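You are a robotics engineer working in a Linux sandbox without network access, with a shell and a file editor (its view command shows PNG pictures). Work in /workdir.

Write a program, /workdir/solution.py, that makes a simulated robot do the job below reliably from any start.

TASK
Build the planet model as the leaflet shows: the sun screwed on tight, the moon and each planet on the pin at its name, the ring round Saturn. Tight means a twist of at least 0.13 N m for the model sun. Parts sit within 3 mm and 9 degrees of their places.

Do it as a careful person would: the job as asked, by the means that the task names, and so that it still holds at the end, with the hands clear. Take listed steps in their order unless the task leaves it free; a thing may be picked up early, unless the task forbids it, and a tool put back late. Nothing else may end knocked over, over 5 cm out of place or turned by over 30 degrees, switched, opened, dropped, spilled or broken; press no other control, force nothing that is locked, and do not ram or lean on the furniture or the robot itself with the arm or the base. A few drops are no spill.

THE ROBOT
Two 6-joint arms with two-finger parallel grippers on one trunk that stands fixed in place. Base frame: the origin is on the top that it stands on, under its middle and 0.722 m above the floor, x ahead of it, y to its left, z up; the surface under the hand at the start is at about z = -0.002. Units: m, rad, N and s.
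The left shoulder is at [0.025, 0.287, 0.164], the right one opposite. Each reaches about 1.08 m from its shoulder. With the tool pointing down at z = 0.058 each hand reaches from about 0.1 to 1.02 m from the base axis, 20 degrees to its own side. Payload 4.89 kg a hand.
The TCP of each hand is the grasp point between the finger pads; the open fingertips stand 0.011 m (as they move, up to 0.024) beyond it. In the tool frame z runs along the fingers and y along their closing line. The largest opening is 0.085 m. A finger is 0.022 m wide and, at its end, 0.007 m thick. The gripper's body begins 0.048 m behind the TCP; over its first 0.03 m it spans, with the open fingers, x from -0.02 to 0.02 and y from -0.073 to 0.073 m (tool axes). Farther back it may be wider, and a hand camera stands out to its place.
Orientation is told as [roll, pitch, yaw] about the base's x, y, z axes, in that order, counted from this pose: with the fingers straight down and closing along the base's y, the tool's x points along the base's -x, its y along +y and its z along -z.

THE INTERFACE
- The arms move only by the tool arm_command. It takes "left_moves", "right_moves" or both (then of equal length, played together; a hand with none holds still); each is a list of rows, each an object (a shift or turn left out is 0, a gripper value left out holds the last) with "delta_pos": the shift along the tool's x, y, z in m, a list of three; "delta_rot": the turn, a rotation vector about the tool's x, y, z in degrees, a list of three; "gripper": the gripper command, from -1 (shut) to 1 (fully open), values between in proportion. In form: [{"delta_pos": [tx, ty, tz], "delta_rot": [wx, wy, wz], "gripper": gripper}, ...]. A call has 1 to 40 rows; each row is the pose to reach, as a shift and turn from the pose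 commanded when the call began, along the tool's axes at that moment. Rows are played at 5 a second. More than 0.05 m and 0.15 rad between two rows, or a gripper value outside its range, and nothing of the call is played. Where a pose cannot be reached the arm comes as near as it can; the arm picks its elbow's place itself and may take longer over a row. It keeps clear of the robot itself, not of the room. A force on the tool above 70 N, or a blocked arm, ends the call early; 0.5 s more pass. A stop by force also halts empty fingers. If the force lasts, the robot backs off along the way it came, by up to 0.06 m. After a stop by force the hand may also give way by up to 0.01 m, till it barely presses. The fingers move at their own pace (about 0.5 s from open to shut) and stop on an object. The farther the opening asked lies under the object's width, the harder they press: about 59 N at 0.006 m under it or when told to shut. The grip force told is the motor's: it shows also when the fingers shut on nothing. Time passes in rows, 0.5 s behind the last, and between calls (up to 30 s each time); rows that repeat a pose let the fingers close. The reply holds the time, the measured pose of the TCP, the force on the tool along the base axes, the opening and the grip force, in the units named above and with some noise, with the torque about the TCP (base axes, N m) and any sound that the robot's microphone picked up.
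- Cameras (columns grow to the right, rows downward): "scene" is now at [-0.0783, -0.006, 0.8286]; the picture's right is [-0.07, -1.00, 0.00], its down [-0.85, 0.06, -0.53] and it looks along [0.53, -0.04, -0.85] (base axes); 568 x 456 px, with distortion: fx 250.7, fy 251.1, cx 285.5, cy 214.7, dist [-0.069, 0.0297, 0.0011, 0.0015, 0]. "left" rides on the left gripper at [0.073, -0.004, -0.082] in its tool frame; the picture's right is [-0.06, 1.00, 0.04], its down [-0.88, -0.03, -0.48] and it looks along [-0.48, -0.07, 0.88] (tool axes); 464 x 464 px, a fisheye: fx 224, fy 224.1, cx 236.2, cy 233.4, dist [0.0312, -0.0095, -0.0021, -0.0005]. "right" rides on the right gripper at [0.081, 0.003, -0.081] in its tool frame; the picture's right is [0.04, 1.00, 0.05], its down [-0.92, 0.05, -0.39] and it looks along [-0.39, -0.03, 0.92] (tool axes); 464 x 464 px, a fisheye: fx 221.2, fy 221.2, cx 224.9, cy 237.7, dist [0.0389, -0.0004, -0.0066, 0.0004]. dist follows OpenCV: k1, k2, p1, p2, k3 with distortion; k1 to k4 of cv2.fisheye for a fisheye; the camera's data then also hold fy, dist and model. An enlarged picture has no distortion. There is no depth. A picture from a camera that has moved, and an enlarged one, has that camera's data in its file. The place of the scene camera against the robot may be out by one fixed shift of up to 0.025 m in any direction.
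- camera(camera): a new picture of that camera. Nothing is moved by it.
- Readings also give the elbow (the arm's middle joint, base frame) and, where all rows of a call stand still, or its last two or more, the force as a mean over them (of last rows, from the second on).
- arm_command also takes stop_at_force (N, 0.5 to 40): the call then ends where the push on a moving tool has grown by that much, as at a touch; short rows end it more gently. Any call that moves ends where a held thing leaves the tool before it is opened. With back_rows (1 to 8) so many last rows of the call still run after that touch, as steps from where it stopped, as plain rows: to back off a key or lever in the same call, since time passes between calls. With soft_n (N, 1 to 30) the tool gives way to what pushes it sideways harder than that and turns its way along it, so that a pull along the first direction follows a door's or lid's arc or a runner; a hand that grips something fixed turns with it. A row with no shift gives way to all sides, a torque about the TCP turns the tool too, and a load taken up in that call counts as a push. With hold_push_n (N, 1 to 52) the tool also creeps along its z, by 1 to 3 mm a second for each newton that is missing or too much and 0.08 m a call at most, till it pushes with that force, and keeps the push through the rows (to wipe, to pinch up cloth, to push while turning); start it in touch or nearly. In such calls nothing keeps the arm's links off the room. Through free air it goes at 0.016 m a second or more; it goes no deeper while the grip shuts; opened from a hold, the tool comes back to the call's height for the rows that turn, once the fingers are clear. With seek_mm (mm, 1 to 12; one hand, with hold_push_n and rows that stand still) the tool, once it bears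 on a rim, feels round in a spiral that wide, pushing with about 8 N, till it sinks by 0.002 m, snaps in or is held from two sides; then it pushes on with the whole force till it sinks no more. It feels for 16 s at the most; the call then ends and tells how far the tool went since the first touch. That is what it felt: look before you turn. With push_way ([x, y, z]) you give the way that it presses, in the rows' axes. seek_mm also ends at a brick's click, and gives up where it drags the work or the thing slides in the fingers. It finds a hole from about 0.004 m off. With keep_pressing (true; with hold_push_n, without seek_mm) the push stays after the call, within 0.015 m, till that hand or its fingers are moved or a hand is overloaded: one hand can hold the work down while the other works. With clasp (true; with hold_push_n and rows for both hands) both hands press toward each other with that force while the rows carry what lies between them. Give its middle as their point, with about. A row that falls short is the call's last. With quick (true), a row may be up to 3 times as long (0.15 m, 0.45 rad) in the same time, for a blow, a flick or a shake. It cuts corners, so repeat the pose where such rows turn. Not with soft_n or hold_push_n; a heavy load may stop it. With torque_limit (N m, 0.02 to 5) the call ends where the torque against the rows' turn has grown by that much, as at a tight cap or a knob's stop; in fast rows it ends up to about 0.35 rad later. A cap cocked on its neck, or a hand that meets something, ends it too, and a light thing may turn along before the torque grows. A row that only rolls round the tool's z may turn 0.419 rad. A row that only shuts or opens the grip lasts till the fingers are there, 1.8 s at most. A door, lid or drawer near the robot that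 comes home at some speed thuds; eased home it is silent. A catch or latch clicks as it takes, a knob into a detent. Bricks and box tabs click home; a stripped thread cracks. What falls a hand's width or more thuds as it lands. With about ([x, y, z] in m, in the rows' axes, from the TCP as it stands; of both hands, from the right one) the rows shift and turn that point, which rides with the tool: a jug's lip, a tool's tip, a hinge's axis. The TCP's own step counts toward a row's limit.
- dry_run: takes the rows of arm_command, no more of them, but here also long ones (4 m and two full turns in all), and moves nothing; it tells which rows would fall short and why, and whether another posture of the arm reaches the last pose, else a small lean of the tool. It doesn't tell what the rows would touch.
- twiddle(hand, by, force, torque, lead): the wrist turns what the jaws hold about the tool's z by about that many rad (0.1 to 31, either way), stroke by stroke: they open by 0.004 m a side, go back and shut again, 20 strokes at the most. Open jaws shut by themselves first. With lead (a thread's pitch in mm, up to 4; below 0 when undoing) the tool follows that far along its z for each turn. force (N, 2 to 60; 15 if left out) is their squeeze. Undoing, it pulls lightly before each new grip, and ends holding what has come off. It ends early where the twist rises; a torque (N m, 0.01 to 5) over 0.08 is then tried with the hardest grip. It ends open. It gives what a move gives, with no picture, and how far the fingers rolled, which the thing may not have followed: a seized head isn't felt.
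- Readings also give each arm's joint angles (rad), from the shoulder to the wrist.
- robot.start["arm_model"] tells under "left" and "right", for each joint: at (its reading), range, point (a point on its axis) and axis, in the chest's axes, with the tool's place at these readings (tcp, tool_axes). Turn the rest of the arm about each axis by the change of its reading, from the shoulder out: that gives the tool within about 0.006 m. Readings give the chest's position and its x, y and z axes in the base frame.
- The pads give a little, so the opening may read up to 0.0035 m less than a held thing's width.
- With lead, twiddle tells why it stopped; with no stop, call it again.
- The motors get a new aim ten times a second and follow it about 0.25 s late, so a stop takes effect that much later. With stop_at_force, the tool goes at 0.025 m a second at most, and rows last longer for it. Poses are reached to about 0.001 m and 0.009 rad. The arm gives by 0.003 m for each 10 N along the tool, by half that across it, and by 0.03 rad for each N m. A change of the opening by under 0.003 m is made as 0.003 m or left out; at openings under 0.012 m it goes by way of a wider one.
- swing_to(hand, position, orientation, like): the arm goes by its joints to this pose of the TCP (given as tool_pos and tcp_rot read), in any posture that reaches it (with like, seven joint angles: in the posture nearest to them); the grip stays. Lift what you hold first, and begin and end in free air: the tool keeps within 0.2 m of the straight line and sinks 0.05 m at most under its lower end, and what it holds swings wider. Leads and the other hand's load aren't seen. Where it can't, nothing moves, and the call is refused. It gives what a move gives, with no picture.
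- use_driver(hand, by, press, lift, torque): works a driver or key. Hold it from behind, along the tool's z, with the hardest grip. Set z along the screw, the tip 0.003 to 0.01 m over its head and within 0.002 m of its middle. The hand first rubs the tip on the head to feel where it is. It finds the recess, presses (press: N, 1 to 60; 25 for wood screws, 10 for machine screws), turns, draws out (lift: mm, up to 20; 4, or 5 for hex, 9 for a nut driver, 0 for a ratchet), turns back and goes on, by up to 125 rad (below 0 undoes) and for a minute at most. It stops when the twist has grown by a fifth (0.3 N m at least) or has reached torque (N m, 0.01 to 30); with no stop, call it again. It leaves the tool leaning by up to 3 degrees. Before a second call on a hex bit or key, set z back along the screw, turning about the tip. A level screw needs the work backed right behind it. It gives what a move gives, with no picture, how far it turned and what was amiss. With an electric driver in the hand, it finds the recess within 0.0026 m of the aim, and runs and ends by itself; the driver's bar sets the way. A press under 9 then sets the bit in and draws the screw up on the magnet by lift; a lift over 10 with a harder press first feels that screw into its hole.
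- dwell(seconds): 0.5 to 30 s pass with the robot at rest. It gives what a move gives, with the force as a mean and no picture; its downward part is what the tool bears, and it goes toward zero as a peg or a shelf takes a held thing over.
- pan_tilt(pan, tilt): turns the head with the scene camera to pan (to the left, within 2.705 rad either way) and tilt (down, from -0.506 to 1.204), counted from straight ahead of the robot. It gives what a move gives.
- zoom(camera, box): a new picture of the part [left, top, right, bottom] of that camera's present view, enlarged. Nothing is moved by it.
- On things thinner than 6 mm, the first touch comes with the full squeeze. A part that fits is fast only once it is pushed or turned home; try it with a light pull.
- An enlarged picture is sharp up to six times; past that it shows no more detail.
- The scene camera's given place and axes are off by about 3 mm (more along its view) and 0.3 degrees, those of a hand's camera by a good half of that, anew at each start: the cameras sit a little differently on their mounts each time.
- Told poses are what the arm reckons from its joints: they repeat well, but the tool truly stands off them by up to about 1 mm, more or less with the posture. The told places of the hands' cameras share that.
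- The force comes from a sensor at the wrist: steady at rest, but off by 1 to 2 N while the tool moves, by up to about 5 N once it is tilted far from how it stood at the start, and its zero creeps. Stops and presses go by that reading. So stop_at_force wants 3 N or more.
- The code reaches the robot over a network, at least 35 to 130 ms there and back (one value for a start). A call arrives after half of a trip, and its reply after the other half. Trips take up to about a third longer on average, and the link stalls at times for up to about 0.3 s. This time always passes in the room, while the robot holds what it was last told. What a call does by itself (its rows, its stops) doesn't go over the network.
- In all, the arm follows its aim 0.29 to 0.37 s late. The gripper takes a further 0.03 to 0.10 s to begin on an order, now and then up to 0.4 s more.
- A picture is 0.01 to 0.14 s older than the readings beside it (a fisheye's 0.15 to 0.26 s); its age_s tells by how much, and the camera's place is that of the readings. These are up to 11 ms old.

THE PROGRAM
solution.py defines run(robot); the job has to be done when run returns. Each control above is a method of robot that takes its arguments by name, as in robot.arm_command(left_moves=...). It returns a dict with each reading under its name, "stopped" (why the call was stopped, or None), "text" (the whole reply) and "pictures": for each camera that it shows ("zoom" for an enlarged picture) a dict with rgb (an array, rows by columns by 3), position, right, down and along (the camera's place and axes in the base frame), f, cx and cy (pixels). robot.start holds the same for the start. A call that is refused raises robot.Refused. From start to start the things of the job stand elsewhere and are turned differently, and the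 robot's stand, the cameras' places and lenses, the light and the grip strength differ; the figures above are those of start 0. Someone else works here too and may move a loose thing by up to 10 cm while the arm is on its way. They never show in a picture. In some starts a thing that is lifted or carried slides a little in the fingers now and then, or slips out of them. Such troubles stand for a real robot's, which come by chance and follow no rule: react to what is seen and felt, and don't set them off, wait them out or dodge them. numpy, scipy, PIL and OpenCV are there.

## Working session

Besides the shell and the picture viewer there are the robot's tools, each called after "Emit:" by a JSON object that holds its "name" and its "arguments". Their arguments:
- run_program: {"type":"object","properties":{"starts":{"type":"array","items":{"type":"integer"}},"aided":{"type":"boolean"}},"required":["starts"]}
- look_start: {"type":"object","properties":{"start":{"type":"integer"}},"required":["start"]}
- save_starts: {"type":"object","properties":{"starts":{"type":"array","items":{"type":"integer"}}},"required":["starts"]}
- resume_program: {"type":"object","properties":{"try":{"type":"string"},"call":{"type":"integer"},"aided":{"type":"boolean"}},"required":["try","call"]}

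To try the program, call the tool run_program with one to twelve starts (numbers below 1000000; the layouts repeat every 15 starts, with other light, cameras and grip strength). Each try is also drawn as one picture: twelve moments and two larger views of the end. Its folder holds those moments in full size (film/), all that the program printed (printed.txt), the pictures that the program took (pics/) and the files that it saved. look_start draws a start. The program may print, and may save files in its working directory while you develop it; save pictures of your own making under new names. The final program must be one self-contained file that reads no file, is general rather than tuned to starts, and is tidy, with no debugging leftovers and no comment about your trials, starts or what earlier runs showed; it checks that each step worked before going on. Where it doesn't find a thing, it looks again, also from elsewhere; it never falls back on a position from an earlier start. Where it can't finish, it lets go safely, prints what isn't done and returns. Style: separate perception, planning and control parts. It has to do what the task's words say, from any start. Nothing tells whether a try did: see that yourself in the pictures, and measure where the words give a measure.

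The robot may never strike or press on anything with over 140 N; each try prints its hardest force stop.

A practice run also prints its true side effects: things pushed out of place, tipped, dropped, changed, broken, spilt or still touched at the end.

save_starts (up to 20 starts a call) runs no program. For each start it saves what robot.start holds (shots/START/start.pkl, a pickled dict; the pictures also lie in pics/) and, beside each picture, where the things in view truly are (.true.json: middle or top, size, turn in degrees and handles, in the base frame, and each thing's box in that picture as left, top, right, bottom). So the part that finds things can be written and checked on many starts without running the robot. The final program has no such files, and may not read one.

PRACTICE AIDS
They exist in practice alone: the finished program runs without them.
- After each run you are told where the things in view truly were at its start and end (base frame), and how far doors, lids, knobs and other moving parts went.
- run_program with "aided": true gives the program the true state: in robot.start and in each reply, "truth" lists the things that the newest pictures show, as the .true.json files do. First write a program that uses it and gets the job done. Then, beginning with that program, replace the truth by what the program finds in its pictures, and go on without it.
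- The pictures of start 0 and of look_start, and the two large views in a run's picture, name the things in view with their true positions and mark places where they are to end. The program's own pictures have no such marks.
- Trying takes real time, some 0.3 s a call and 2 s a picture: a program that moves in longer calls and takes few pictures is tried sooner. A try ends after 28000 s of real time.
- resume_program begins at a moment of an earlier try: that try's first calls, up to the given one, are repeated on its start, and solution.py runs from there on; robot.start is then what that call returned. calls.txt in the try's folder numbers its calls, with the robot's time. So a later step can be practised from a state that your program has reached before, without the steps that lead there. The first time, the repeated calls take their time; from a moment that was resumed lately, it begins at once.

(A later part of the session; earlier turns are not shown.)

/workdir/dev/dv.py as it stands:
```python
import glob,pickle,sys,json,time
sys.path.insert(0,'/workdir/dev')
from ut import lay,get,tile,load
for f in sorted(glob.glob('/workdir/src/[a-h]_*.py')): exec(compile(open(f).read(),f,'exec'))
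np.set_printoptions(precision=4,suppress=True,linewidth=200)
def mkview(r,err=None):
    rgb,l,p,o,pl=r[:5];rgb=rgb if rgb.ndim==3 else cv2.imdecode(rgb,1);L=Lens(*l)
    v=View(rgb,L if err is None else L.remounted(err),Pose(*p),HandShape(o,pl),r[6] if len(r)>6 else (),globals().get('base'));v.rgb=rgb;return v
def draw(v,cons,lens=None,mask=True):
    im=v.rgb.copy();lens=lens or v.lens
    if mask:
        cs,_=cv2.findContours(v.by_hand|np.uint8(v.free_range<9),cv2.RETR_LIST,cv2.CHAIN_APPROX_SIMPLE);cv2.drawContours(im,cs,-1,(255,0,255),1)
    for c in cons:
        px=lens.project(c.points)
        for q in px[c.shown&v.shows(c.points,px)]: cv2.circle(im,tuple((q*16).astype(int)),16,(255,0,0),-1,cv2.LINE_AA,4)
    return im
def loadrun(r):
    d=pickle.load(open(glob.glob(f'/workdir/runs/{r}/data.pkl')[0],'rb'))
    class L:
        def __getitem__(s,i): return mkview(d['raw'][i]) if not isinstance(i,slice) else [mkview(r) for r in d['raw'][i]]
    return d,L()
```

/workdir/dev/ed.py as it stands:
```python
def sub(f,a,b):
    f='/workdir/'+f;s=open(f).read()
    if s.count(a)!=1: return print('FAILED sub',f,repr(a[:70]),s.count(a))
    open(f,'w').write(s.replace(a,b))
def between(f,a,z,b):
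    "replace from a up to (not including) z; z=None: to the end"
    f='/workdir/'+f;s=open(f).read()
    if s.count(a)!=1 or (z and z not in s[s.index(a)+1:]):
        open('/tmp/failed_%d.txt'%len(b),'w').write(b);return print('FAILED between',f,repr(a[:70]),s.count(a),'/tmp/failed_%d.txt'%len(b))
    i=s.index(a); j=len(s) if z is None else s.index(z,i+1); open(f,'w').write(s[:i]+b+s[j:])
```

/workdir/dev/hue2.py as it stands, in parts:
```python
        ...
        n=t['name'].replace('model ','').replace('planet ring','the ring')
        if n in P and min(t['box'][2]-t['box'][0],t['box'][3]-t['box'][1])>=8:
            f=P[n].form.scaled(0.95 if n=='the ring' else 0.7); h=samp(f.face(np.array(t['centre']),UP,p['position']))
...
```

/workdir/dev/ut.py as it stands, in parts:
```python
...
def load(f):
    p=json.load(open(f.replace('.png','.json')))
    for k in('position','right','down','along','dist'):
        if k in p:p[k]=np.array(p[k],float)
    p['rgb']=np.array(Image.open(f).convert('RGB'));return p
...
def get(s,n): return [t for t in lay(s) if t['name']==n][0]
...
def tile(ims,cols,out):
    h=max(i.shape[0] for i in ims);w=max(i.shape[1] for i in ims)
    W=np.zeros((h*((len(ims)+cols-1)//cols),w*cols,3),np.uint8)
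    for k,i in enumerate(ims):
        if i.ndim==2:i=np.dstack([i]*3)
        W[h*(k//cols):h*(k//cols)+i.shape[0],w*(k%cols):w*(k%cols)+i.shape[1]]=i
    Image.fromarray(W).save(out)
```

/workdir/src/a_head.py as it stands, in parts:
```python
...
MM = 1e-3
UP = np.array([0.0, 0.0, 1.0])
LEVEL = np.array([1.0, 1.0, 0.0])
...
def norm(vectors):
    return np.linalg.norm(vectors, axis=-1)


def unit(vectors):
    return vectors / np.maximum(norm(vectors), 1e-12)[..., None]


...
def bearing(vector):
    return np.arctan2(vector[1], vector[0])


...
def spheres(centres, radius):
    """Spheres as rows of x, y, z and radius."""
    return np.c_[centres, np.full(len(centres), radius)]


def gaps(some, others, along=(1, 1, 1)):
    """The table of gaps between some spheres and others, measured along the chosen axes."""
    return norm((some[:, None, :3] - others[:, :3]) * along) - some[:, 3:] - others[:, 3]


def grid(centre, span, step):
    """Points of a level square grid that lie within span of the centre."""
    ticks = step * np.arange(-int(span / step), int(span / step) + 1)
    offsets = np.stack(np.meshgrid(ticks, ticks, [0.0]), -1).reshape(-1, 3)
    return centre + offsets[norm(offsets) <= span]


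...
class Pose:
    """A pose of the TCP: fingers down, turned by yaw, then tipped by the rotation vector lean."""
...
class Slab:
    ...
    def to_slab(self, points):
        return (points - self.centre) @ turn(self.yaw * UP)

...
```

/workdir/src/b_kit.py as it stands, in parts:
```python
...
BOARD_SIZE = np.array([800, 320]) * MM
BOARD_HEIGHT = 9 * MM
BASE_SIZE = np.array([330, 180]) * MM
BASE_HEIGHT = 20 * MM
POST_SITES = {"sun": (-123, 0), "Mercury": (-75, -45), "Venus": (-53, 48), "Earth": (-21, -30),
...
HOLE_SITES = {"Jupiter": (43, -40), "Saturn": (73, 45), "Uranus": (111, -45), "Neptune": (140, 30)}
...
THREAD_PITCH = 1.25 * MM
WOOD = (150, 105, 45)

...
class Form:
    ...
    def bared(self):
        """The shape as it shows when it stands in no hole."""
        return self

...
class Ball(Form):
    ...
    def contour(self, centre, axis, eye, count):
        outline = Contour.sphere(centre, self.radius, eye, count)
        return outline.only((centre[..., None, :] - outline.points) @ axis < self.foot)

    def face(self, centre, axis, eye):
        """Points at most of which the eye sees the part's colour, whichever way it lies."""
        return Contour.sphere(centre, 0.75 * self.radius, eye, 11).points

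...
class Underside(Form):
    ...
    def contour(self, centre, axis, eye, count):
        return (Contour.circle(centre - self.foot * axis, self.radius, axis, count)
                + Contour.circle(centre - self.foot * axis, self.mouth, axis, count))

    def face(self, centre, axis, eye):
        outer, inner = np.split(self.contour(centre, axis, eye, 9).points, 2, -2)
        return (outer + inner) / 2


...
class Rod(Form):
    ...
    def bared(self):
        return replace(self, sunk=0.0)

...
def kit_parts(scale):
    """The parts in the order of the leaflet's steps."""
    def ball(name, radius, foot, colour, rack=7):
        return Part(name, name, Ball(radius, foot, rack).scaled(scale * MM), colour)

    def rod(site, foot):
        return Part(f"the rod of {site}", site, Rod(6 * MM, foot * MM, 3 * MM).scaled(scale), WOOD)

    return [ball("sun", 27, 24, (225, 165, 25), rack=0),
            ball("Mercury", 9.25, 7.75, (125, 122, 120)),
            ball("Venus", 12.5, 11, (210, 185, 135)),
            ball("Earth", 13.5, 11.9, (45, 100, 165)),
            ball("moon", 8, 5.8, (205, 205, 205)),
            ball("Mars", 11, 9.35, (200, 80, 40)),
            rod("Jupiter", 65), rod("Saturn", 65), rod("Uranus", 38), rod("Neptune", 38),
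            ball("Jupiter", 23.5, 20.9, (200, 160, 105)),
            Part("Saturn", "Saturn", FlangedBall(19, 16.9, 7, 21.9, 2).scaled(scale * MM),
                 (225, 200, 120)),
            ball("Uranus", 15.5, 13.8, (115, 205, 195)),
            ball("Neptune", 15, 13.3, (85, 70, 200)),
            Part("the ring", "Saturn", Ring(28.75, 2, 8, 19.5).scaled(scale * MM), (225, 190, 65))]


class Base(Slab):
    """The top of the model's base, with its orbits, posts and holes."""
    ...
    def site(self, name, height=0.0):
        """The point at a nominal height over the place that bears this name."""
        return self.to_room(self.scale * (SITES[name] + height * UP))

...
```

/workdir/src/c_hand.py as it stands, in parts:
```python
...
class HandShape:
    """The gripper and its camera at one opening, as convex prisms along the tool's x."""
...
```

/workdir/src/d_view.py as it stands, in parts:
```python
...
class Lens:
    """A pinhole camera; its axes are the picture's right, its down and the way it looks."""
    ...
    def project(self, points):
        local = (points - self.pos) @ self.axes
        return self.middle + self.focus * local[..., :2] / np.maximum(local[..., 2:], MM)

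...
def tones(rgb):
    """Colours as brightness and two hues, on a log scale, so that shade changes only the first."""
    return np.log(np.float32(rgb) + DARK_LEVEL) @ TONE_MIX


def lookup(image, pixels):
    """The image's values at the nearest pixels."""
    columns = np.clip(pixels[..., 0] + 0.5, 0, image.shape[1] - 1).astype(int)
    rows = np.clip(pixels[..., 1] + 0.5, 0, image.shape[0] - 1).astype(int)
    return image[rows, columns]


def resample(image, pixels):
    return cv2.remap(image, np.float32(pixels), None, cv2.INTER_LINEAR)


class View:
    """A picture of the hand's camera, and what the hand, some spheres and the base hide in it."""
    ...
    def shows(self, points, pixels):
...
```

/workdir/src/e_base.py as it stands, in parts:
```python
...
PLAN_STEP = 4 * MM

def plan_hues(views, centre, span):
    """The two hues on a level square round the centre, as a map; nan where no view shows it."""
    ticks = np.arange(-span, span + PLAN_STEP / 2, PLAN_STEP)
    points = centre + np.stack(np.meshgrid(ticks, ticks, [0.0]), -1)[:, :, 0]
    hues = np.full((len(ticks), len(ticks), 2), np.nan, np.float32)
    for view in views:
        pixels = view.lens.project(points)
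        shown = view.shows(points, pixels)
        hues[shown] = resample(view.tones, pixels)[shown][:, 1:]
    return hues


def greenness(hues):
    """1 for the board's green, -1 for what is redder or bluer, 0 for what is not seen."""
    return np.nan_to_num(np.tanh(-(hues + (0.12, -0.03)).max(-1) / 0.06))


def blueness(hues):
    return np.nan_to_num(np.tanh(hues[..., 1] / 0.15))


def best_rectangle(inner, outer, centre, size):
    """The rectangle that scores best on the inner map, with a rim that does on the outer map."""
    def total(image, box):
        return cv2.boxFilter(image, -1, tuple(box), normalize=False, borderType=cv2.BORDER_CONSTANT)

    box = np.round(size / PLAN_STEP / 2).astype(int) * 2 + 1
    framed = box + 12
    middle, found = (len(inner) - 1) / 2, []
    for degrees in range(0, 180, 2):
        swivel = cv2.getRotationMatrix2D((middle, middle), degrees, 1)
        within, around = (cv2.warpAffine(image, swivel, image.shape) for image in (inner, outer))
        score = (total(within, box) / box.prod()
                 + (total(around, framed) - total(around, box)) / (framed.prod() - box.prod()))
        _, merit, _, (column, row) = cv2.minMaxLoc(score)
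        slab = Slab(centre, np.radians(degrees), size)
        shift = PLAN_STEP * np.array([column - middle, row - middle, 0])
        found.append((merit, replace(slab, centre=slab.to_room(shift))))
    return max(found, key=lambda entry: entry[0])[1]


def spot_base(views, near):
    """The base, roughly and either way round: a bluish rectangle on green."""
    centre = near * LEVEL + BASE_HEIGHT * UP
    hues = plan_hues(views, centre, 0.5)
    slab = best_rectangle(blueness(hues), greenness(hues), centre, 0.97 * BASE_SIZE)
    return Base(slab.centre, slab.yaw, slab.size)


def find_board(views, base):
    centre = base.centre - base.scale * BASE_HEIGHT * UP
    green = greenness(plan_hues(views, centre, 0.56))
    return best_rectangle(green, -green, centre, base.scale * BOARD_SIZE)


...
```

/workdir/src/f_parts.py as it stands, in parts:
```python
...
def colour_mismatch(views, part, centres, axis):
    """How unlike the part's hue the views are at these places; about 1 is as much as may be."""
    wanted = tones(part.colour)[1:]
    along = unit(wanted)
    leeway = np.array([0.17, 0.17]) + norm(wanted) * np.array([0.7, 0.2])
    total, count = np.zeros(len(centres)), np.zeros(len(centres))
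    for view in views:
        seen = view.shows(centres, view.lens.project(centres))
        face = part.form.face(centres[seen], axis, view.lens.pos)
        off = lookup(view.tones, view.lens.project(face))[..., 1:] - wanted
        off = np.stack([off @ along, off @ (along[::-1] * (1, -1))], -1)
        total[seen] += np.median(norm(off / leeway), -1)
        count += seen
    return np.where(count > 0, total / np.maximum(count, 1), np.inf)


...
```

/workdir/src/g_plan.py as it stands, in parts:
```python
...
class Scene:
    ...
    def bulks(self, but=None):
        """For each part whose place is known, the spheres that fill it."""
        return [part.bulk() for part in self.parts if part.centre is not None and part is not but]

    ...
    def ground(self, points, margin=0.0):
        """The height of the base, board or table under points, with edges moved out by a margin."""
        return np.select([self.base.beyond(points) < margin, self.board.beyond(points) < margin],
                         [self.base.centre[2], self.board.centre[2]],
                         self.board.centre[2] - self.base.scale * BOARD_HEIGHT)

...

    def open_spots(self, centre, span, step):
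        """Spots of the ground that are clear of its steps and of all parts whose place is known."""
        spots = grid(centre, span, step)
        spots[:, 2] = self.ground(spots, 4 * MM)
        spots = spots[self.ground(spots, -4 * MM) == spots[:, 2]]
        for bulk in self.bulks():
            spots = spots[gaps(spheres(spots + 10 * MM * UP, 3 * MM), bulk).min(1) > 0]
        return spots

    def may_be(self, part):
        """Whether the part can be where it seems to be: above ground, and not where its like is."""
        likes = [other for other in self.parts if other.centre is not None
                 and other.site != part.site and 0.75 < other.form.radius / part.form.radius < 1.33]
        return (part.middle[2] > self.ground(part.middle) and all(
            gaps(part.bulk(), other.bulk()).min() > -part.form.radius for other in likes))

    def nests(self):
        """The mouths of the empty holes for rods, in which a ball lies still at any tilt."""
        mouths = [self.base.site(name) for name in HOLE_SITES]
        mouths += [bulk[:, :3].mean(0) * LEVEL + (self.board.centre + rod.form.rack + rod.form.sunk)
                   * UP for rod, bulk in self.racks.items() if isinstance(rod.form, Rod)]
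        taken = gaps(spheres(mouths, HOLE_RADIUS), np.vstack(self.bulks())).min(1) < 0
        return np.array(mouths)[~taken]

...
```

View /workdir/pics/a.png

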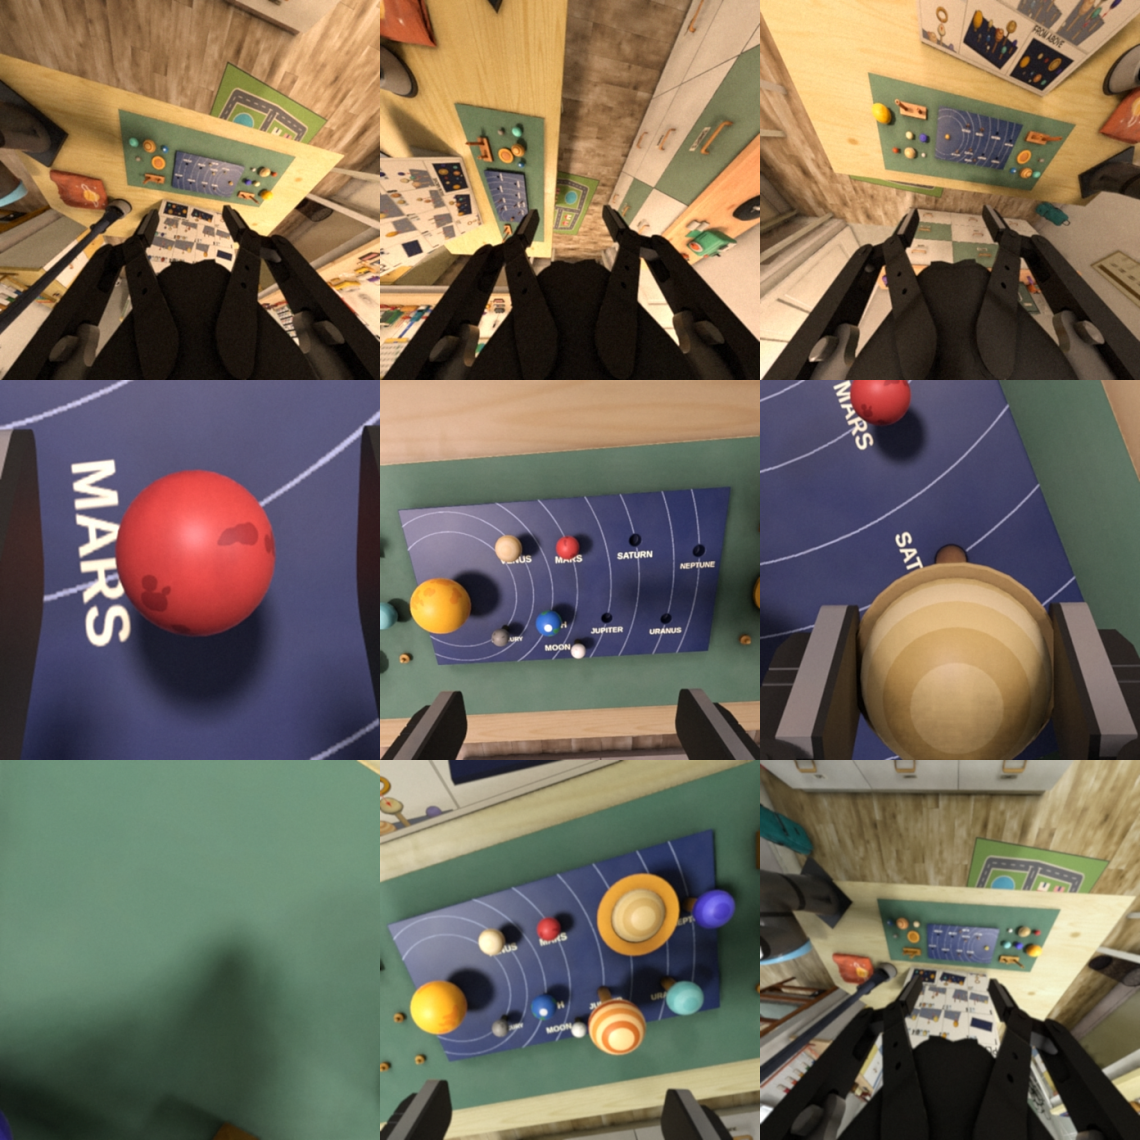

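```bash
cd /workdir; sed -i "s/if n in P and min/if n in P and 'box' in t and min/" dev/hue2.py; python3 dev/hue2.py | sed -E 's/([0-9]\.[0-9]{2})[0-9]+/\1/g'
```

```text
mercury   82 [[-0.1, 0.0, 0.11], [-0.18, -0.09, -0.01]]
venus     134 [[-0.04, 0.07, 0.16], [-0.47, -0.29, -0.16]]
earth     124 [[-0.8, -0.54, -0.31], [-0.01, 0.21, 0.48]]
mars      126 [[0.26, 0.61, 0.82], [-0.59, -0.28, -0.02]]
jupiter   116 [[0.17, 0.28, 0.44], [-0.7, -0.42, -0.24]]
saturn    142 [[0.01, 0.12, 0.24], [-0.61, -0.45, -0.28]]
uranus    114 [[-0.58, -0.39, -0.28], [-0.18, -0.05, 0.04]]
sun       124 [[0.06, 0.26, 0.41], [-2.25, -1.3, -0.77]]
base      147 [[-0.21, -0.09, 0.05], [0.12, 0.26, 0.43]]
board     147 [[-0.32, -0.22, -0.11], [-0.3, -0.18, -0.08]]
diff      147 [[0.04, 0.13, 0.2], [0.33, 0.45, 0.59]]
the ring  113 [[0.11, 0.24, 0.38], [-1.12, -0.72, -0.49]]
neptune   132 [[-0.12, 0.03, 0.18], [0.51, 0.7, 0.89]]
moon      39 [[-0.13, -0.01, 0.06], [-0.19, -0.07, -0.02]]
```

View /workdir/pics/a.png

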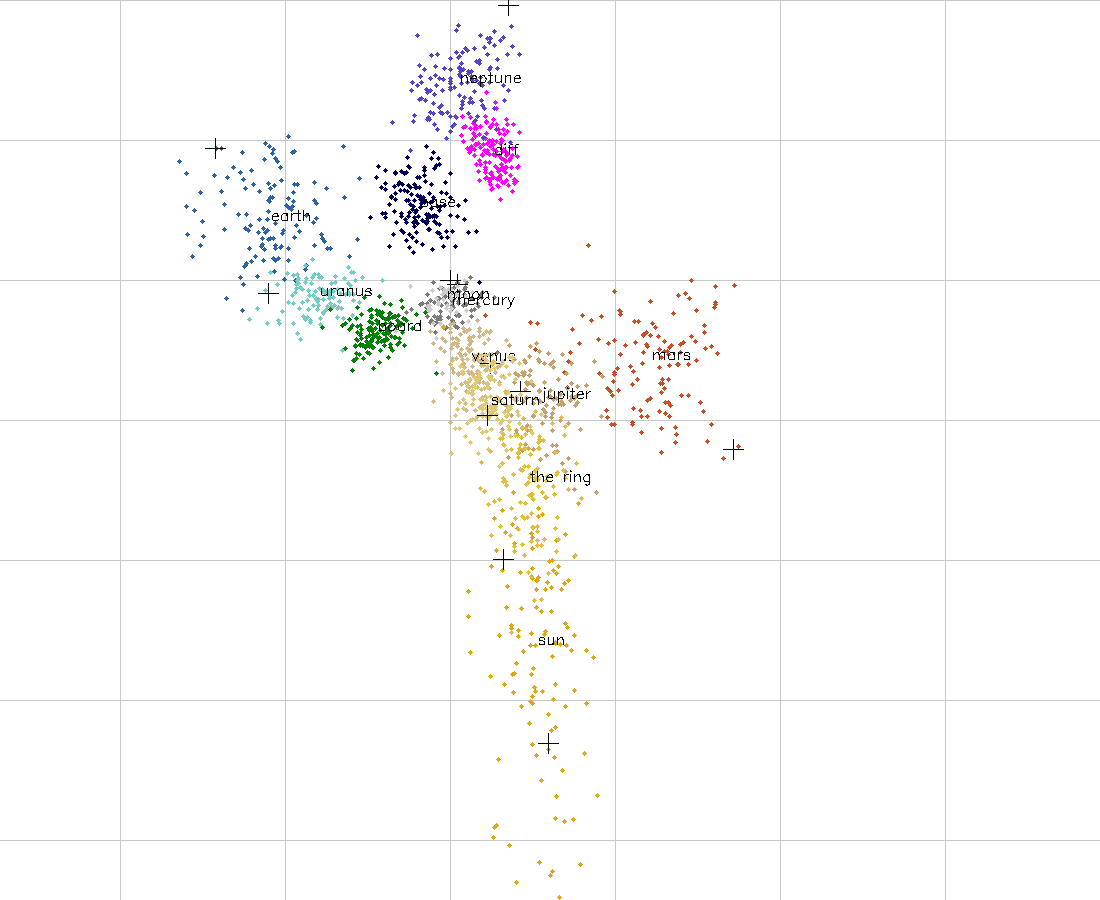

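```bash
cd /workdir; cat > dev/hue.py <<'E'
exec(open('/workdir/dev/dv.py').read())
import re,collections,os
P={p.name:p for p in kit_parts(1)}
if not os.path.exists('/tmp/faces.pkl'):
  H=collections.defaultdict(list); done=set()
  for r in sorted(glob.glob('/workdir/runs/01[6-9]*')+glob.glob('/workdir/runs/02[4-9]*'))[::-1]:
    r=r.split('/')[-1]
    if r[4:] in done or not os.path.exists(f'runs/{r}/data.pkl'): continue
    d,vs=loadrun(r)
    if not d['base']: continue
    done.add(r[4:]); b=Base(*d['base']);Q={p.name:p for p in kit_parts(b.scale)}
    for m in re.finditer(r'find_(?:part|near|racked) \((v[v\d,]+)\) (.*?) (?:\.\.|0\.0)[^\n]*?Seen\((\[.*?\]),(\[.*?\])',open(f'runs/{r}/log.txt').read()):
        p=Q[m[2]];c=np.array(eval(m[3]))*MM
        if sum(x[0]==r for x in H[p.name])>12: continue
        for i in m[1].split(','):
            raw=d['raw'][int(i[1:])]; L=Lens(*raw[1]);q=L.project(c)
            if q.min()<20 or q.max()>440:continue
            rgb=raw[0] if raw[0].ndim==3 else cv2.imdecode(raw[0],1)
            H[p.name].append((r,',' not in m[1],tones(lookup(cv2.GaussianBlur(rgb,(0,0),.8),L.project(p.form.face(c,UP,L.pos))))[:,1:]))
  pickle.dump(H,open('/tmp/faces.pkl','wb')); print(len(done))
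H=pickle.load(open('/tmp/faces.pkl','rb'))
for n,hh in H.items():
    h=np.array([np.median(x[2],0) for x in hh]);a=np.degrees(np.arctan2(h[:,1],h[:,0]));w=tones(P[n].colour)[1:];a0=np.degrees(bearing(w));a=(a-a0+180)%360-180+a0
    close=np.array([x[1] for x in hh]); al=unit(w); lee=np.array([.17,.17])+norm(w)*np.array(eval(sys.argv[1]))
    mis=np.array([np.median(norm(np.stack([(x[2]-w)@al,(x[2]-w)@(al[::-1]*(1,-1))],-1)/lee)) for x in hh])
    print(f'{n[-8:]:9}',len(h),'nom %.2f %4.0f'%(norm(w),a0),'sat',np.percentile(norm(h),[3,50,97]).round(2),'angle',np.percentile(a[close],[0,50,100]).round(),'mis',np.percentile(mis,[50,90,98]).round(2),mis[close].max().round(2))
E
python3 dev/hue.py "0.7,0.2"
```

```text
23
 Jupiter  143 nom 0.83  -66 sat [0.48 0.79 1.29] angle [-79. -60. -27.] mis [0.42 0.79 0.98] 1.04
f Saturn  141 nom 0.83  -66 sat [0.48 0.79 1.28] angle [-78. -58. -35.] mis [0.44 0.82 1.03] 1.0
sun       228 nom 1.68  -80 sat [0.97 1.45 2.86] angle [-87. -80. -68.] mis [0.48 0.76 1.15] 1.38
Jupiter   180 nom 0.45  -62 sat [0.32 0.5  0.79] angle [-73. -60. -32.] mis [0.4  0.74 0.91] 0.92
f Uranus  154 nom 0.83  -66 sat [0.44 0.78 1.4 ] angle [-78. -57. -31.] mis [0.57 0.82 0.98] 0.94
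 Neptune  157 nom 0.83  -66 sat [0.48 0.81 1.36] angle [-79. -59. -37.] mis [0.45 0.87 1.2 ] 1.07
Saturn    147 nom 0.50  -77 sat [0.29 0.47 0.73] angle [-87. -73. -50.] mis [0.33 0.57 0.73] 0.84
the ring  167 nom 1.01  -81 sat [0.46 0.86 1.4 ] angle [-83. -72. -54.] mis [0.49 0.8  0.88] 0.91
Uranus    176 nom 0.55 -175 sat [0.28 0.46 0.61] angle [-181. -169. -156.] mis [0.28 0.49 0.58] 0.61
Neptune   170 nom 1.00   80 sat [0.63 0.82 0.97] angle [73. 85. 94.] mis [0.39 0.54 0.59] 0.59
Earth     193 nom 0.85  146 sat [0.56 0.81 1.05] angle [124. 147. 167.] mis [0.41 0.79 0.95] 1.05
Venus     192 nom 0.32  -68 sat [0.17 0.35 0.51] angle [-87. -67. -54.] mis [0.33 0.57 0.78] 1.02
Mars      184 nom 1.05  -35 sat [0.85 0.98 1.29] angle [-51. -25.  -2.] mis [0.77 1.36 1.59] 1.49
Mercury   190 nom 0.03  -34 sat [0.04 0.09 0.18] angle [-123.  -56.   29.] mis [0.38 0.75 0.94] 1.01
moon      192 nom 0.00    0 sat [0.02 0.07 0.17] angle [-142.  -58.   58.] mis [0. 0. 0.] 0.0
```

```bash
cd /workdir; cat > /tmp/e.py <<'E'
exec(open('/workdir/dev/ed.py').read())
for a,b in [('(150, 105, 45)','(165, 105, 48)'),('(125, 122, 120)','(128, 122, 114)'),('(205, 205, 205)','(208, 202, 190)'),('(200, 80, 40)','(200, 75, 46)'),('(200, 160, 105)','(208, 158, 100)'),('(225, 200, 120)','(228, 195, 120)'),('(115, 205, 195)','(128, 205, 187)'),('(85, 70, 200)','(86, 80, 192)'),('(225, 190, 65)','(235, 175, 70)')]: sub('src/b_kit.py',a,b)
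sub('src/b_kit.py','BOARD_HEIGHT = 9 * MM\n','BOARD_HEIGHT = 9 * MM\nBOARD_COLOUR = (95, 120, 100)\n')
sub('src/f_parts.py','np.array([0.17, 0.17]) + norm(wanted) * np.array([0.7, 0.2])','0.2 + norm(wanted) * np.array([0.7, 0.4])')
between('src/e_base.py','def plan_hues','def best_rectangle','''def plan_hues(views, centre, span):
    """A map of the level square round the centre: by how much its hues differ from the board's.

    The board's hues in this light are the most common ones near its own. What is not seen is nan.
    """
    ticks = np.arange(-span, span + PLAN_STEP / 2, PLAN_STEP)
    points = centre + np.stack(np.meshgrid(ticks, ticks, [0.0]), -1)[:, :, 0]
    hues = np.full((len(ticks), len(ticks), 2), np.nan, np.float32)
    for view in views:
        pixels = view.lens.project(points)
        shown = view.shows(points, pixels)
        hues[shown] = resample(view.tones, pixels)[shown][:, 1:]
    green = tones(BOARD_COLOUR)[1:]
    for leeway in (0.22, 0.18, 0.14, 0.1, 0.1):
        green = np.median(np.vstack([green, hues[norm(hues - green) < leeway]]), 0)
    return hues - green


def greenness(hues):
    """1 for the board's green, -1 for what is redder or bluer, 0 for what is not seen."""
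    return np.nan_to_num(np.tanh(((0.12, 0.2) - hues).min(-1) / 0.06))


def blueness(hues):
    return np.nan_to_num(np.tanh((hues[..., 1] - 0.2) / 0.1))


''')
E
python3 /tmp/e.py; sed -i 's/\[.17,.17\]/[.2,.2]/' dev/hue.py; python3 dev/hue.py "0.7,0.4" | sed 's/sat.*mis/mis/'
cat > dev/t5.py <<'E'
exec(open('/workdir/dev/dv.py').read())
import os
from lib0 import project
def pin(p):
    L=Lens(p['position'],np.array([[1,0,0],[0,-1,0],[0,0,-1.]]),110.,np.array([300,300.]))
    x,y=np.meshgrid(np.arange(600),np.arange(600)); rays=np.stack([(x-300)/110,-(y-300)/110,-np.ones_like(x)],-1)
    uv=project(p,p['position']+rays.reshape(-1,3)).reshape(600,600,2); rgb=resample(p['rgb'],uv)
    v=View(rgb,L,Pose(np.array([0,0,5.]),0),HandShape(0.08,np.array([.07,0,-.08])),(),None)
    v.by_hand=np.uint8((rgb.max(-1)<35)|(unit(rays)@p['along']<0.2)); return v
bad=[]
for s in sorted(int(x.split('/')[-1]) for x in glob.glob('shots/*')):
    t=get(s,'planet model base')
    for cam in ('left','right'):
        v=pin(load(f'shots/{s}/pics/000_{cam}.png')); c=np.array(t['centre'])
        g=grid(c,0.09,0.01)
        if v.shows(g,v.lens.project(g)).mean()<0.8: continue
        b=spot_base([v],np.array([.45,-.05,0])); bad.append((round(norm((b.centre-c)[:2])/MM),s,cam))
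print(len(bad),sorted(bad)[-8:])
out=[]
for r in sorted(glob.glob('/workdir/runs/01[6-9]*')+glob.glob('/workdir/runs/02[4-9]*')):
    if not os.path.exists(r+'/data.pkl'): continue
    r=r.split('/')[-1]; d,V=loadrun(r); t=get(int(r[9:]),'planet model base'); b=spot_base([V[0]],np.array([.45,-.05,0]))
    o=[r[9:],round(norm((b.centre-t['centre'])[:2])/MM)]
    if d['base']:
        bo=find_board([V[0],V[2]],Base(*d['base'])); o.append(round(norm((bo.centre-d['board'][0])[:2])/MM))
    out.append(o)
print(out)
E
python3 dev/t5.py
```

```text
 Jupiter  143 nom 0.82  -59 mis [0.25 0.71 0.92] 0.91
f Saturn  141 nom 0.82  -59 mis [0.24 0.66 0.99] 0.96
sun       228 nom 1.68  -80 mis [0.41 0.69 1.08] 1.2
Jupiter   180 nom 0.50  -59 mis [0.32 0.51 0.63] 0.59
f Uranus  154 nom 0.82  -59 mis [0.32 0.71 1.04] 0.87
 Neptune  157 nom 0.82  -59 mis [0.26 0.71 1.12] 1.03
Saturn    147 nom 0.49  -72 mis [0.24 0.42 0.69] 0.85
the ring  167 nom 0.90  -72 mis [0.3  0.59 0.82] 0.83
Uranus    176 nom 0.46 -169 mis [0.21 0.34 0.42] 0.42
Neptune   170 nom 0.82   85 mis [0.18 0.27 0.32] 0.35
Earth     193 nom 0.85  146 mis [0.3  0.56 0.73] 0.92
Venus     192 nom 0.32  -68 mis [0.29 0.47 0.62] 0.86
Mars      184 nom 1.01  -25 mis [0.38 0.72 1.01] 1.0
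Mercury   190 nom 0.08  -55 mis [0.24 0.43 0.56] 0.59
moon      192 nom 0.07  -64 mis [0.22 0.43 0.61] 0.64
145 [(10, 87, 'right'), (10, 119, 'left'), (11, 5, 'right'), (11, 7, 'left'), (11, 79, 'left'), (11, 110, 'right'), (12, 7, 'right'), (13, 73, 'left')]
[['17', 3, 4], ['22', 6, 7], ['4', 2, 2], ['30', 2, 289], ['31', 6, 4], ['32', 3, 247], ['33', 4, 1], ['36', 6, 0], ['38', 4, 2], ['39', 1, 2], ['40', 3, 1], ['41', 8, 0], ['43', 6, 2], ['44', 4, 4], ['49', 2, 0], ['33', 4, 5], ['35', 11, 4], ['39', 1, 3], ['60', 2, 2], ['61', 6, 4], ['62', 3, 4], ['63', 7, 2], ['64', 6, 1], ['65', 6, 5], ['66', 6, 2], ['67', 9]]
```

```bash
cd /workdir; grep -n -B14 -A3 -m1 "TROUBLE" runs/024_start61/log.txt | cut -c1-170; grep -A22 -m1 "> search" runs/024_start61/log.txt | grep -v "^ *#" | cut -c1-170; grep "TRUTH short" runs/024_start61/log.txt | tail -3; grep "find_lie" runs/024_start61/log.txt | cut -c1-150 | head -4
```

```text
497-    = grasp  the rod of Neptune -> Pose([576.8, -368.9, 53.5],1.96,9) (0.1s)
498-    #308 608.2 arm_c 28 [573.3, -364.1, 103.0] F [-0.5, -0.5, 0.4] w 23.0 T 0.0
499-    #309 609.1 arm_c 1 [573.3, -364.1, 103.2] F [-0.6, -0.6, 0.6] w 23.0 T -0.01
500-    > sight_part the rod of Neptune
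501-      #310 610.2 dwell [573.3, -364.1, 103.1] F [-0.4, -0.5, 0.6] w 23.0 T -0.01
502-      = find_near (v59) the rod of Neptune 0.008 0 -> Seen([577.6, -371.1, 39.2],[-0.0, 0.002, 1.0],0.85) (0.2s)
503-    < sight_part [-0.1, -0.1, 0.0]
504-    #312 613.3 arm_c 11 stop=7.0 [576.8, -369.3, 53.6] F [-0.8, -0.2, 0.7] w 23.0 T 0.02
505-    #313 614.4 arm_c 1 [576.8, -369.3, 53.6] F [-0.8, -0.4, 0.7] w 11.5 T 0.01
506-       HELD short rod [-2.0, 0.3, 23.6] 0
507-  #314 616.1 arm_c 5 [576.5, -369.5, 71.4] F [-0.1, -0.3, 0.2] w 11.5 T -0.04
508-  > insert the rod of Neptune Pose([320.9, -45.8, 55.7],1.96,9)
509-    #315 618.2 arm_c 29 [561.9, -351.3, 156.9] F [-0.5, -0.7, 0.3] w 0.0 T -0.01 stopped in row 7 (left hand): the held thing left the tool; the commanded pose is now
510-       TRUTH short rod [0.566, -0.36, 0.043] tilt 0 yaw -93.0 [0.015, 0.071]
511:    TROUBLE the arm did not get to its goal (stopped in row 7 (left hand): the held thing left the tool; the commanded pose is now the measured one)
512-  TROUBLE the arm did not get to its goal (stopped in row 7 (left hand): the held thing left the tool; the commanded pose is now the measured one)
513-> free_hand the rod of Neptune
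514-  #316 619.3 dwell [561.9, -351.3, 156.8] F [-0.4, -0.8, 0.2] w 0.0 T -0.02
  > search the rod of Neptune
    > stations [562.6, -353.2, -0.8]
    < stations ([562.6, -353.2, -0.8],[601.7, -421.4, -0.8],[454.5, -257.9, -0.8],[750.3, -287.6, -0.8],[603.1, -124.1, -0.8],[307.3, -94.4, -0.8],[455.9, 39.4, -0.8],[30
    = find_racked (v63,v64,v65) the rod of Neptune .. -> None (1.1s)
    = find_fallen (v63,v64,v65) the rod of Neptune .. -> None (33.5s)
    = find_near (v63,v64,v65) the rod of Neptune 0.004 0.004 -> None (0.4s)
    = find_near (v63,v64,v65) the rod of Neptune 0.004 0.004 -> None (0.0s)
    = find_racked (v66,v67,v68) the rod of Neptune .. -> Seen([566.2, -359.6, 39.3],[-0.002, 0.002, 1.0],0.55) (1.2s)
    = find_fallen (v66,v67,v68) the rod of Neptune .. -> Seen([562.4, -338.2, 19.1],[-0.647, 0.711, 0.278],0.46) (37.2s)
    = find_near (v66,v67,v68) the rod of Neptune 0.004 0.004 -> None (0.3s)
    = find_near (v66,v67,v68) the rod of Neptune 0.004 0.004 -> None (0.1s)
       TRUTH short rod [0.395, -0.019, 0.032] tilt 0 yaw 103.0 [0.004, 0.06]
       TRUTH short rod [0.566, -0.36, 0.043] tilt 0 yaw -93.0 [0.015, 0.071]
       TRUTH short rod [0.396, -0.019, 0.032] tilt 0 yaw 103.0 [0.004, 0.06]
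      = find_lie (v69,v70,v71,v72) the rod of Neptune -> None (7.4s)
      = find_lie (v73,v74,v75,v76) the rod of Neptune -> None (9.1s)
      = find_lie (v80,v81,v82,v83) the rod of Neptune -> None (5.6s)
      = find_lie (v84,v85,v86) the rod of Neptune -> None (7.1s)
```

```bash
cd /workdir; cat > /tmp/m.py <<'E'
exec(open('/workdir/dev/dv.py').read())
ims=[]
for r in ('017_start30','017_start32'):
    d,V=loadrun(r); b=Base(*d['base']); c=b.centre-b.scale*BASE_HEIGHT*UP
    g=greenness(plan_hues([V[0],V[2]],c,0.56)); ims+=[cv2.resize(V[2].rgb,(300,300)),cv2.resize(np.uint8(127+127*g),(300,300))]
d,V=loadrun('024_start61'); base=Base(*d['base']); p=kit_parts(base.scale)[9]; c=np.array([0.5662,-0.3596,0.0525])
for i in (69,70,71,72): v=V[i]; ims.append(cv2.resize(draw(v,[p.form.bared().contour(c,UP,v.lens.pos,30)]),(300,300),interpolation=cv2.INTER_AREA))
d,V=loadrun('024_start65'); base=Base(np.array([475.4, -178.4, 19.6])*MM,np.radians(125.86),0.9296*BASE_SIZE)
v=V[137]; ims.append(cv2.resize(draw(v,[base.contour(v.lens.pos)]),(300,300),interpolation=cv2.INTER_AREA))
tile(ims,4,'/workdir/pics/a.png')
E
python3 /tmp/m.py
```

```text
(no output)
```

View /workdir/pics/a.png

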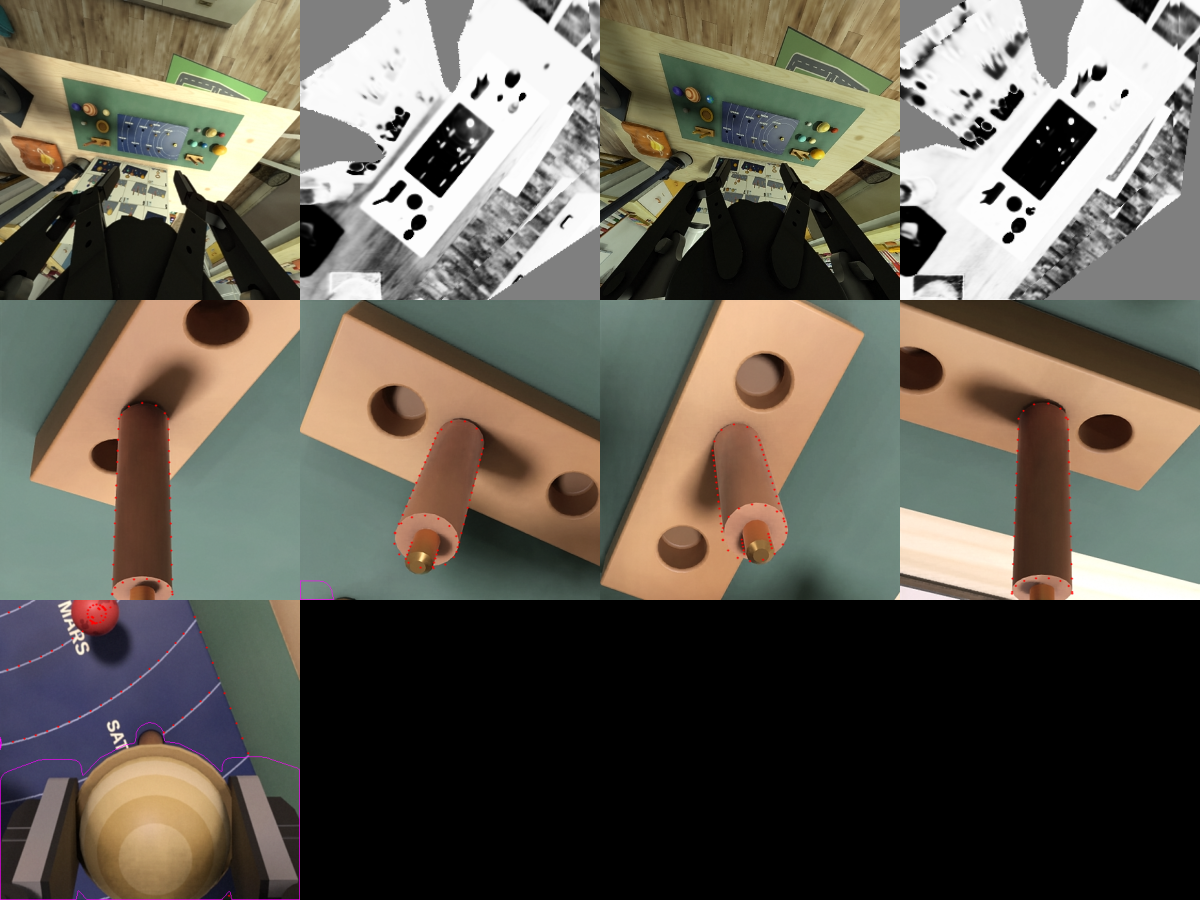

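```bash
cd /workdir; cat > /tmp/e.py <<'E'
exec(open('/workdir/dev/ed.py').read())
between('src/e_base.py','def plan_hues','def best_rectangle','''def plan_tones(views, centre, span):
    """A map of the level square round the centre: by how much its tones differ from the board's.

    The board's hues in this light are the most common ones near its own. What is not seen is nan.
    """
    ticks = np.arange(-span, span + PLAN_STEP / 2, PLAN_STEP)
    points = centre + np.stack(np.meshgrid(ticks, ticks, [0.0]), -1)[:, :, 0]
    plan = np.full(points.shape, np.nan, np.float32)
    for view in views:
        pixels = view.lens.project(points)
        shown = view.shows(points, pixels)
        plan[shown] = resample(view.tones, pixels)[shown]
    green = tones(BOARD_COLOUR)
    for leeway in (0.22, 0.18, 0.14, 0.1, 0.1):
        alike = (norm((plan - green)[..., 1:]) < leeway) & (plan[..., 0] < green[0] + leeway)
        green = np.median(np.vstack([green, plan[alike & (norm(points - centre) < 0.35)]]), 0)
    return plan - green


def greenness(plan):
    """From 1 for the board's green to -1 for what is unlike it; 0 for what is not seen."""
    return np.nan_to_num(1 - 2 * np.tanh(norm(plan * (0.5, 1, 0.7)) / 0.22))


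def blueness(plan):
    return np.nan_to_num(np.tanh((plan[..., 2] - 0.2) / 0.1))


''')
sub('src/e_base.py','''    hues = plan_hues(views, centre, 0.5)
    slab = best_rectangle(blueness(hues), greenness(hues),''','''    plan = plan_tones(views, centre, 0.5)
    slab = best_rectangle(blueness(plan), greenness(plan),''')
sub('src/e_base.py','greenness(plan_hues(','greenness(plan_tones(')
between('src/g_plan.py','    def open_spots(self','    def may_be(self','''    def _rack_holes(self):
        """The mouths of the holes in which the rods were found."""
        return [bulk[:, :3].mean(0) * LEVEL + (self.board.centre + rod.form.rack + rod.form.sunk) * UP
                for rod, bulk in self.racks.items() if isinstance(rod.form, Rod)]

    def open_spots(self, centre, span, step):
        """Spots on the ground and on the rods' racks, clear of all parts whose place is known."""
        spots = grid(centre, span, step)
        spots[:, 2] = self.ground(spots, 4 * MM)
        spots = np.vstack([spots[self.ground(spots, -4 * MM) == spots[:, 2]],
                           *(grid(hole, 27 * MM, step) for hole in self._rack_holes())])
        for bulk in self.bulks():
            spots = spots[gaps(spheres(spots + 10 * MM * UP, 3 * MM), bulk).min(1) > 0]
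        return spots

''')
between('src/g_plan.py','        mouths = [self.base.site(name) for name in HOLE_SITES]','        taken = gaps(','''        mouths = [self.base.site(name) for name in HOLE_SITES] + self._rack_holes()
''')
E
python3 /tmp/e.py; python3 - <<'E'
s=open('/workdir/dev/t5.py').read()
s=s.replace("bad.append((round(norm((b.centre-c)[:2])/MM),s,cam))","bad.append((round(norm((b.centre-c)[:2])/MM),s,cam)); bo=find_board([v],replace(b,centre=c*LEVEL+UP*(t['foot_top_z'][0]+0.019))); bb.setdefault(s%15,[]).append(bo.to_slab(c)[:2]/MM)").replace("bad=[]","bad=[];bb={}").replace("out=[]","print([np.abs(np.array(x)-np.median(x,0)).max(0).round().astype(int).tolist() for x in bb.values()],np.median(bb[0],0))\nout=[]")
open('/workdir/dev/t5.py','w').write(s)
E
python3 dev/t5.py
```

```text
145 [(11, 77, 'right'), (11, 104, 'right'), (11, 110, 'right'), (12, 5, 'right'), (12, 7, 'right'), (12, 16, 'left'), (17, 73, 'left'), (20, 79, 'left')]
[[16, 140], [8, 4], [12, 64], [8, 8], [340, 112], [16, 12], [40, 8], [142, 88], [8, 4], [16, 146], [4, 4], [20, 8], [148, 148], [12, 4], [120, 144]] [ 8. 24.]
[['17', 7, 4], ['22', 5, 7], ['4', 2, 4], ['30', 5, 1], ['31', 6, 5], ['32', 7, 2], ['33', 5, 1], ['36', 6, 0], ['38', 4, 6], ['39', 1, 4], ['40', 3, 3], ['41', 8, 4], ['43', 4, 2], ['44', 4, 4], ['49', 2, 0], ['33', 5, 4], ['35', 10, 4], ['39', 1, 5], ['60', 6, 2], ['61', 6, 4], ['62', 7, 4], ['63', 8, 2], ['64', 6, 1], ['65', 4, 5], ['66', 6, 2], ['67', 5]]
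```

```bash
cd /workdir; sed -n '1,/^bad=/p' dev/t5.py > /tmp/m.py; cat >> /tmp/m.py <<'E'
ims=[]
for s in sorted(int(x.split('/')[-1]) for x in glob.glob('shots/*')):
    t=get(s,'planet model base')
    for cam in ('left','right'):
        p=load(f'shots/{s}/pics/000_{cam}.png'); v=pin(p); c=np.array(t['centre']); g=grid(c,0.09,0.01)
        if v.shows(g,v.lens.project(g)).mean()<0.8: continue
        b=Base(c*LEVEL+UP*(t['foot_top_z'][0]+0.019),0,0.97*BASE_SIZE); bo=find_board([v],b)
        if norm(bo.to_slab(c)[:2]-(0,0.03))>0.045:
            print(s,cam,end='; '); ims+=[cv2.resize(p['rgb'],(200,200)),cv2.resize(np.uint8(127+127*greenness(plan_tones([v],c*LEVEL,0.56))),(200,200))]
tile(ims[:18],6,'/workdir/pics/a.png')
E
python3 /tmp/m.py
```

```text
12 left; 60 left; 62 left; 64 left; 67 right; 69 left; 82 left; 87 left; 89 left; 89 right; 94 left; 102 left; 102 right; 
```

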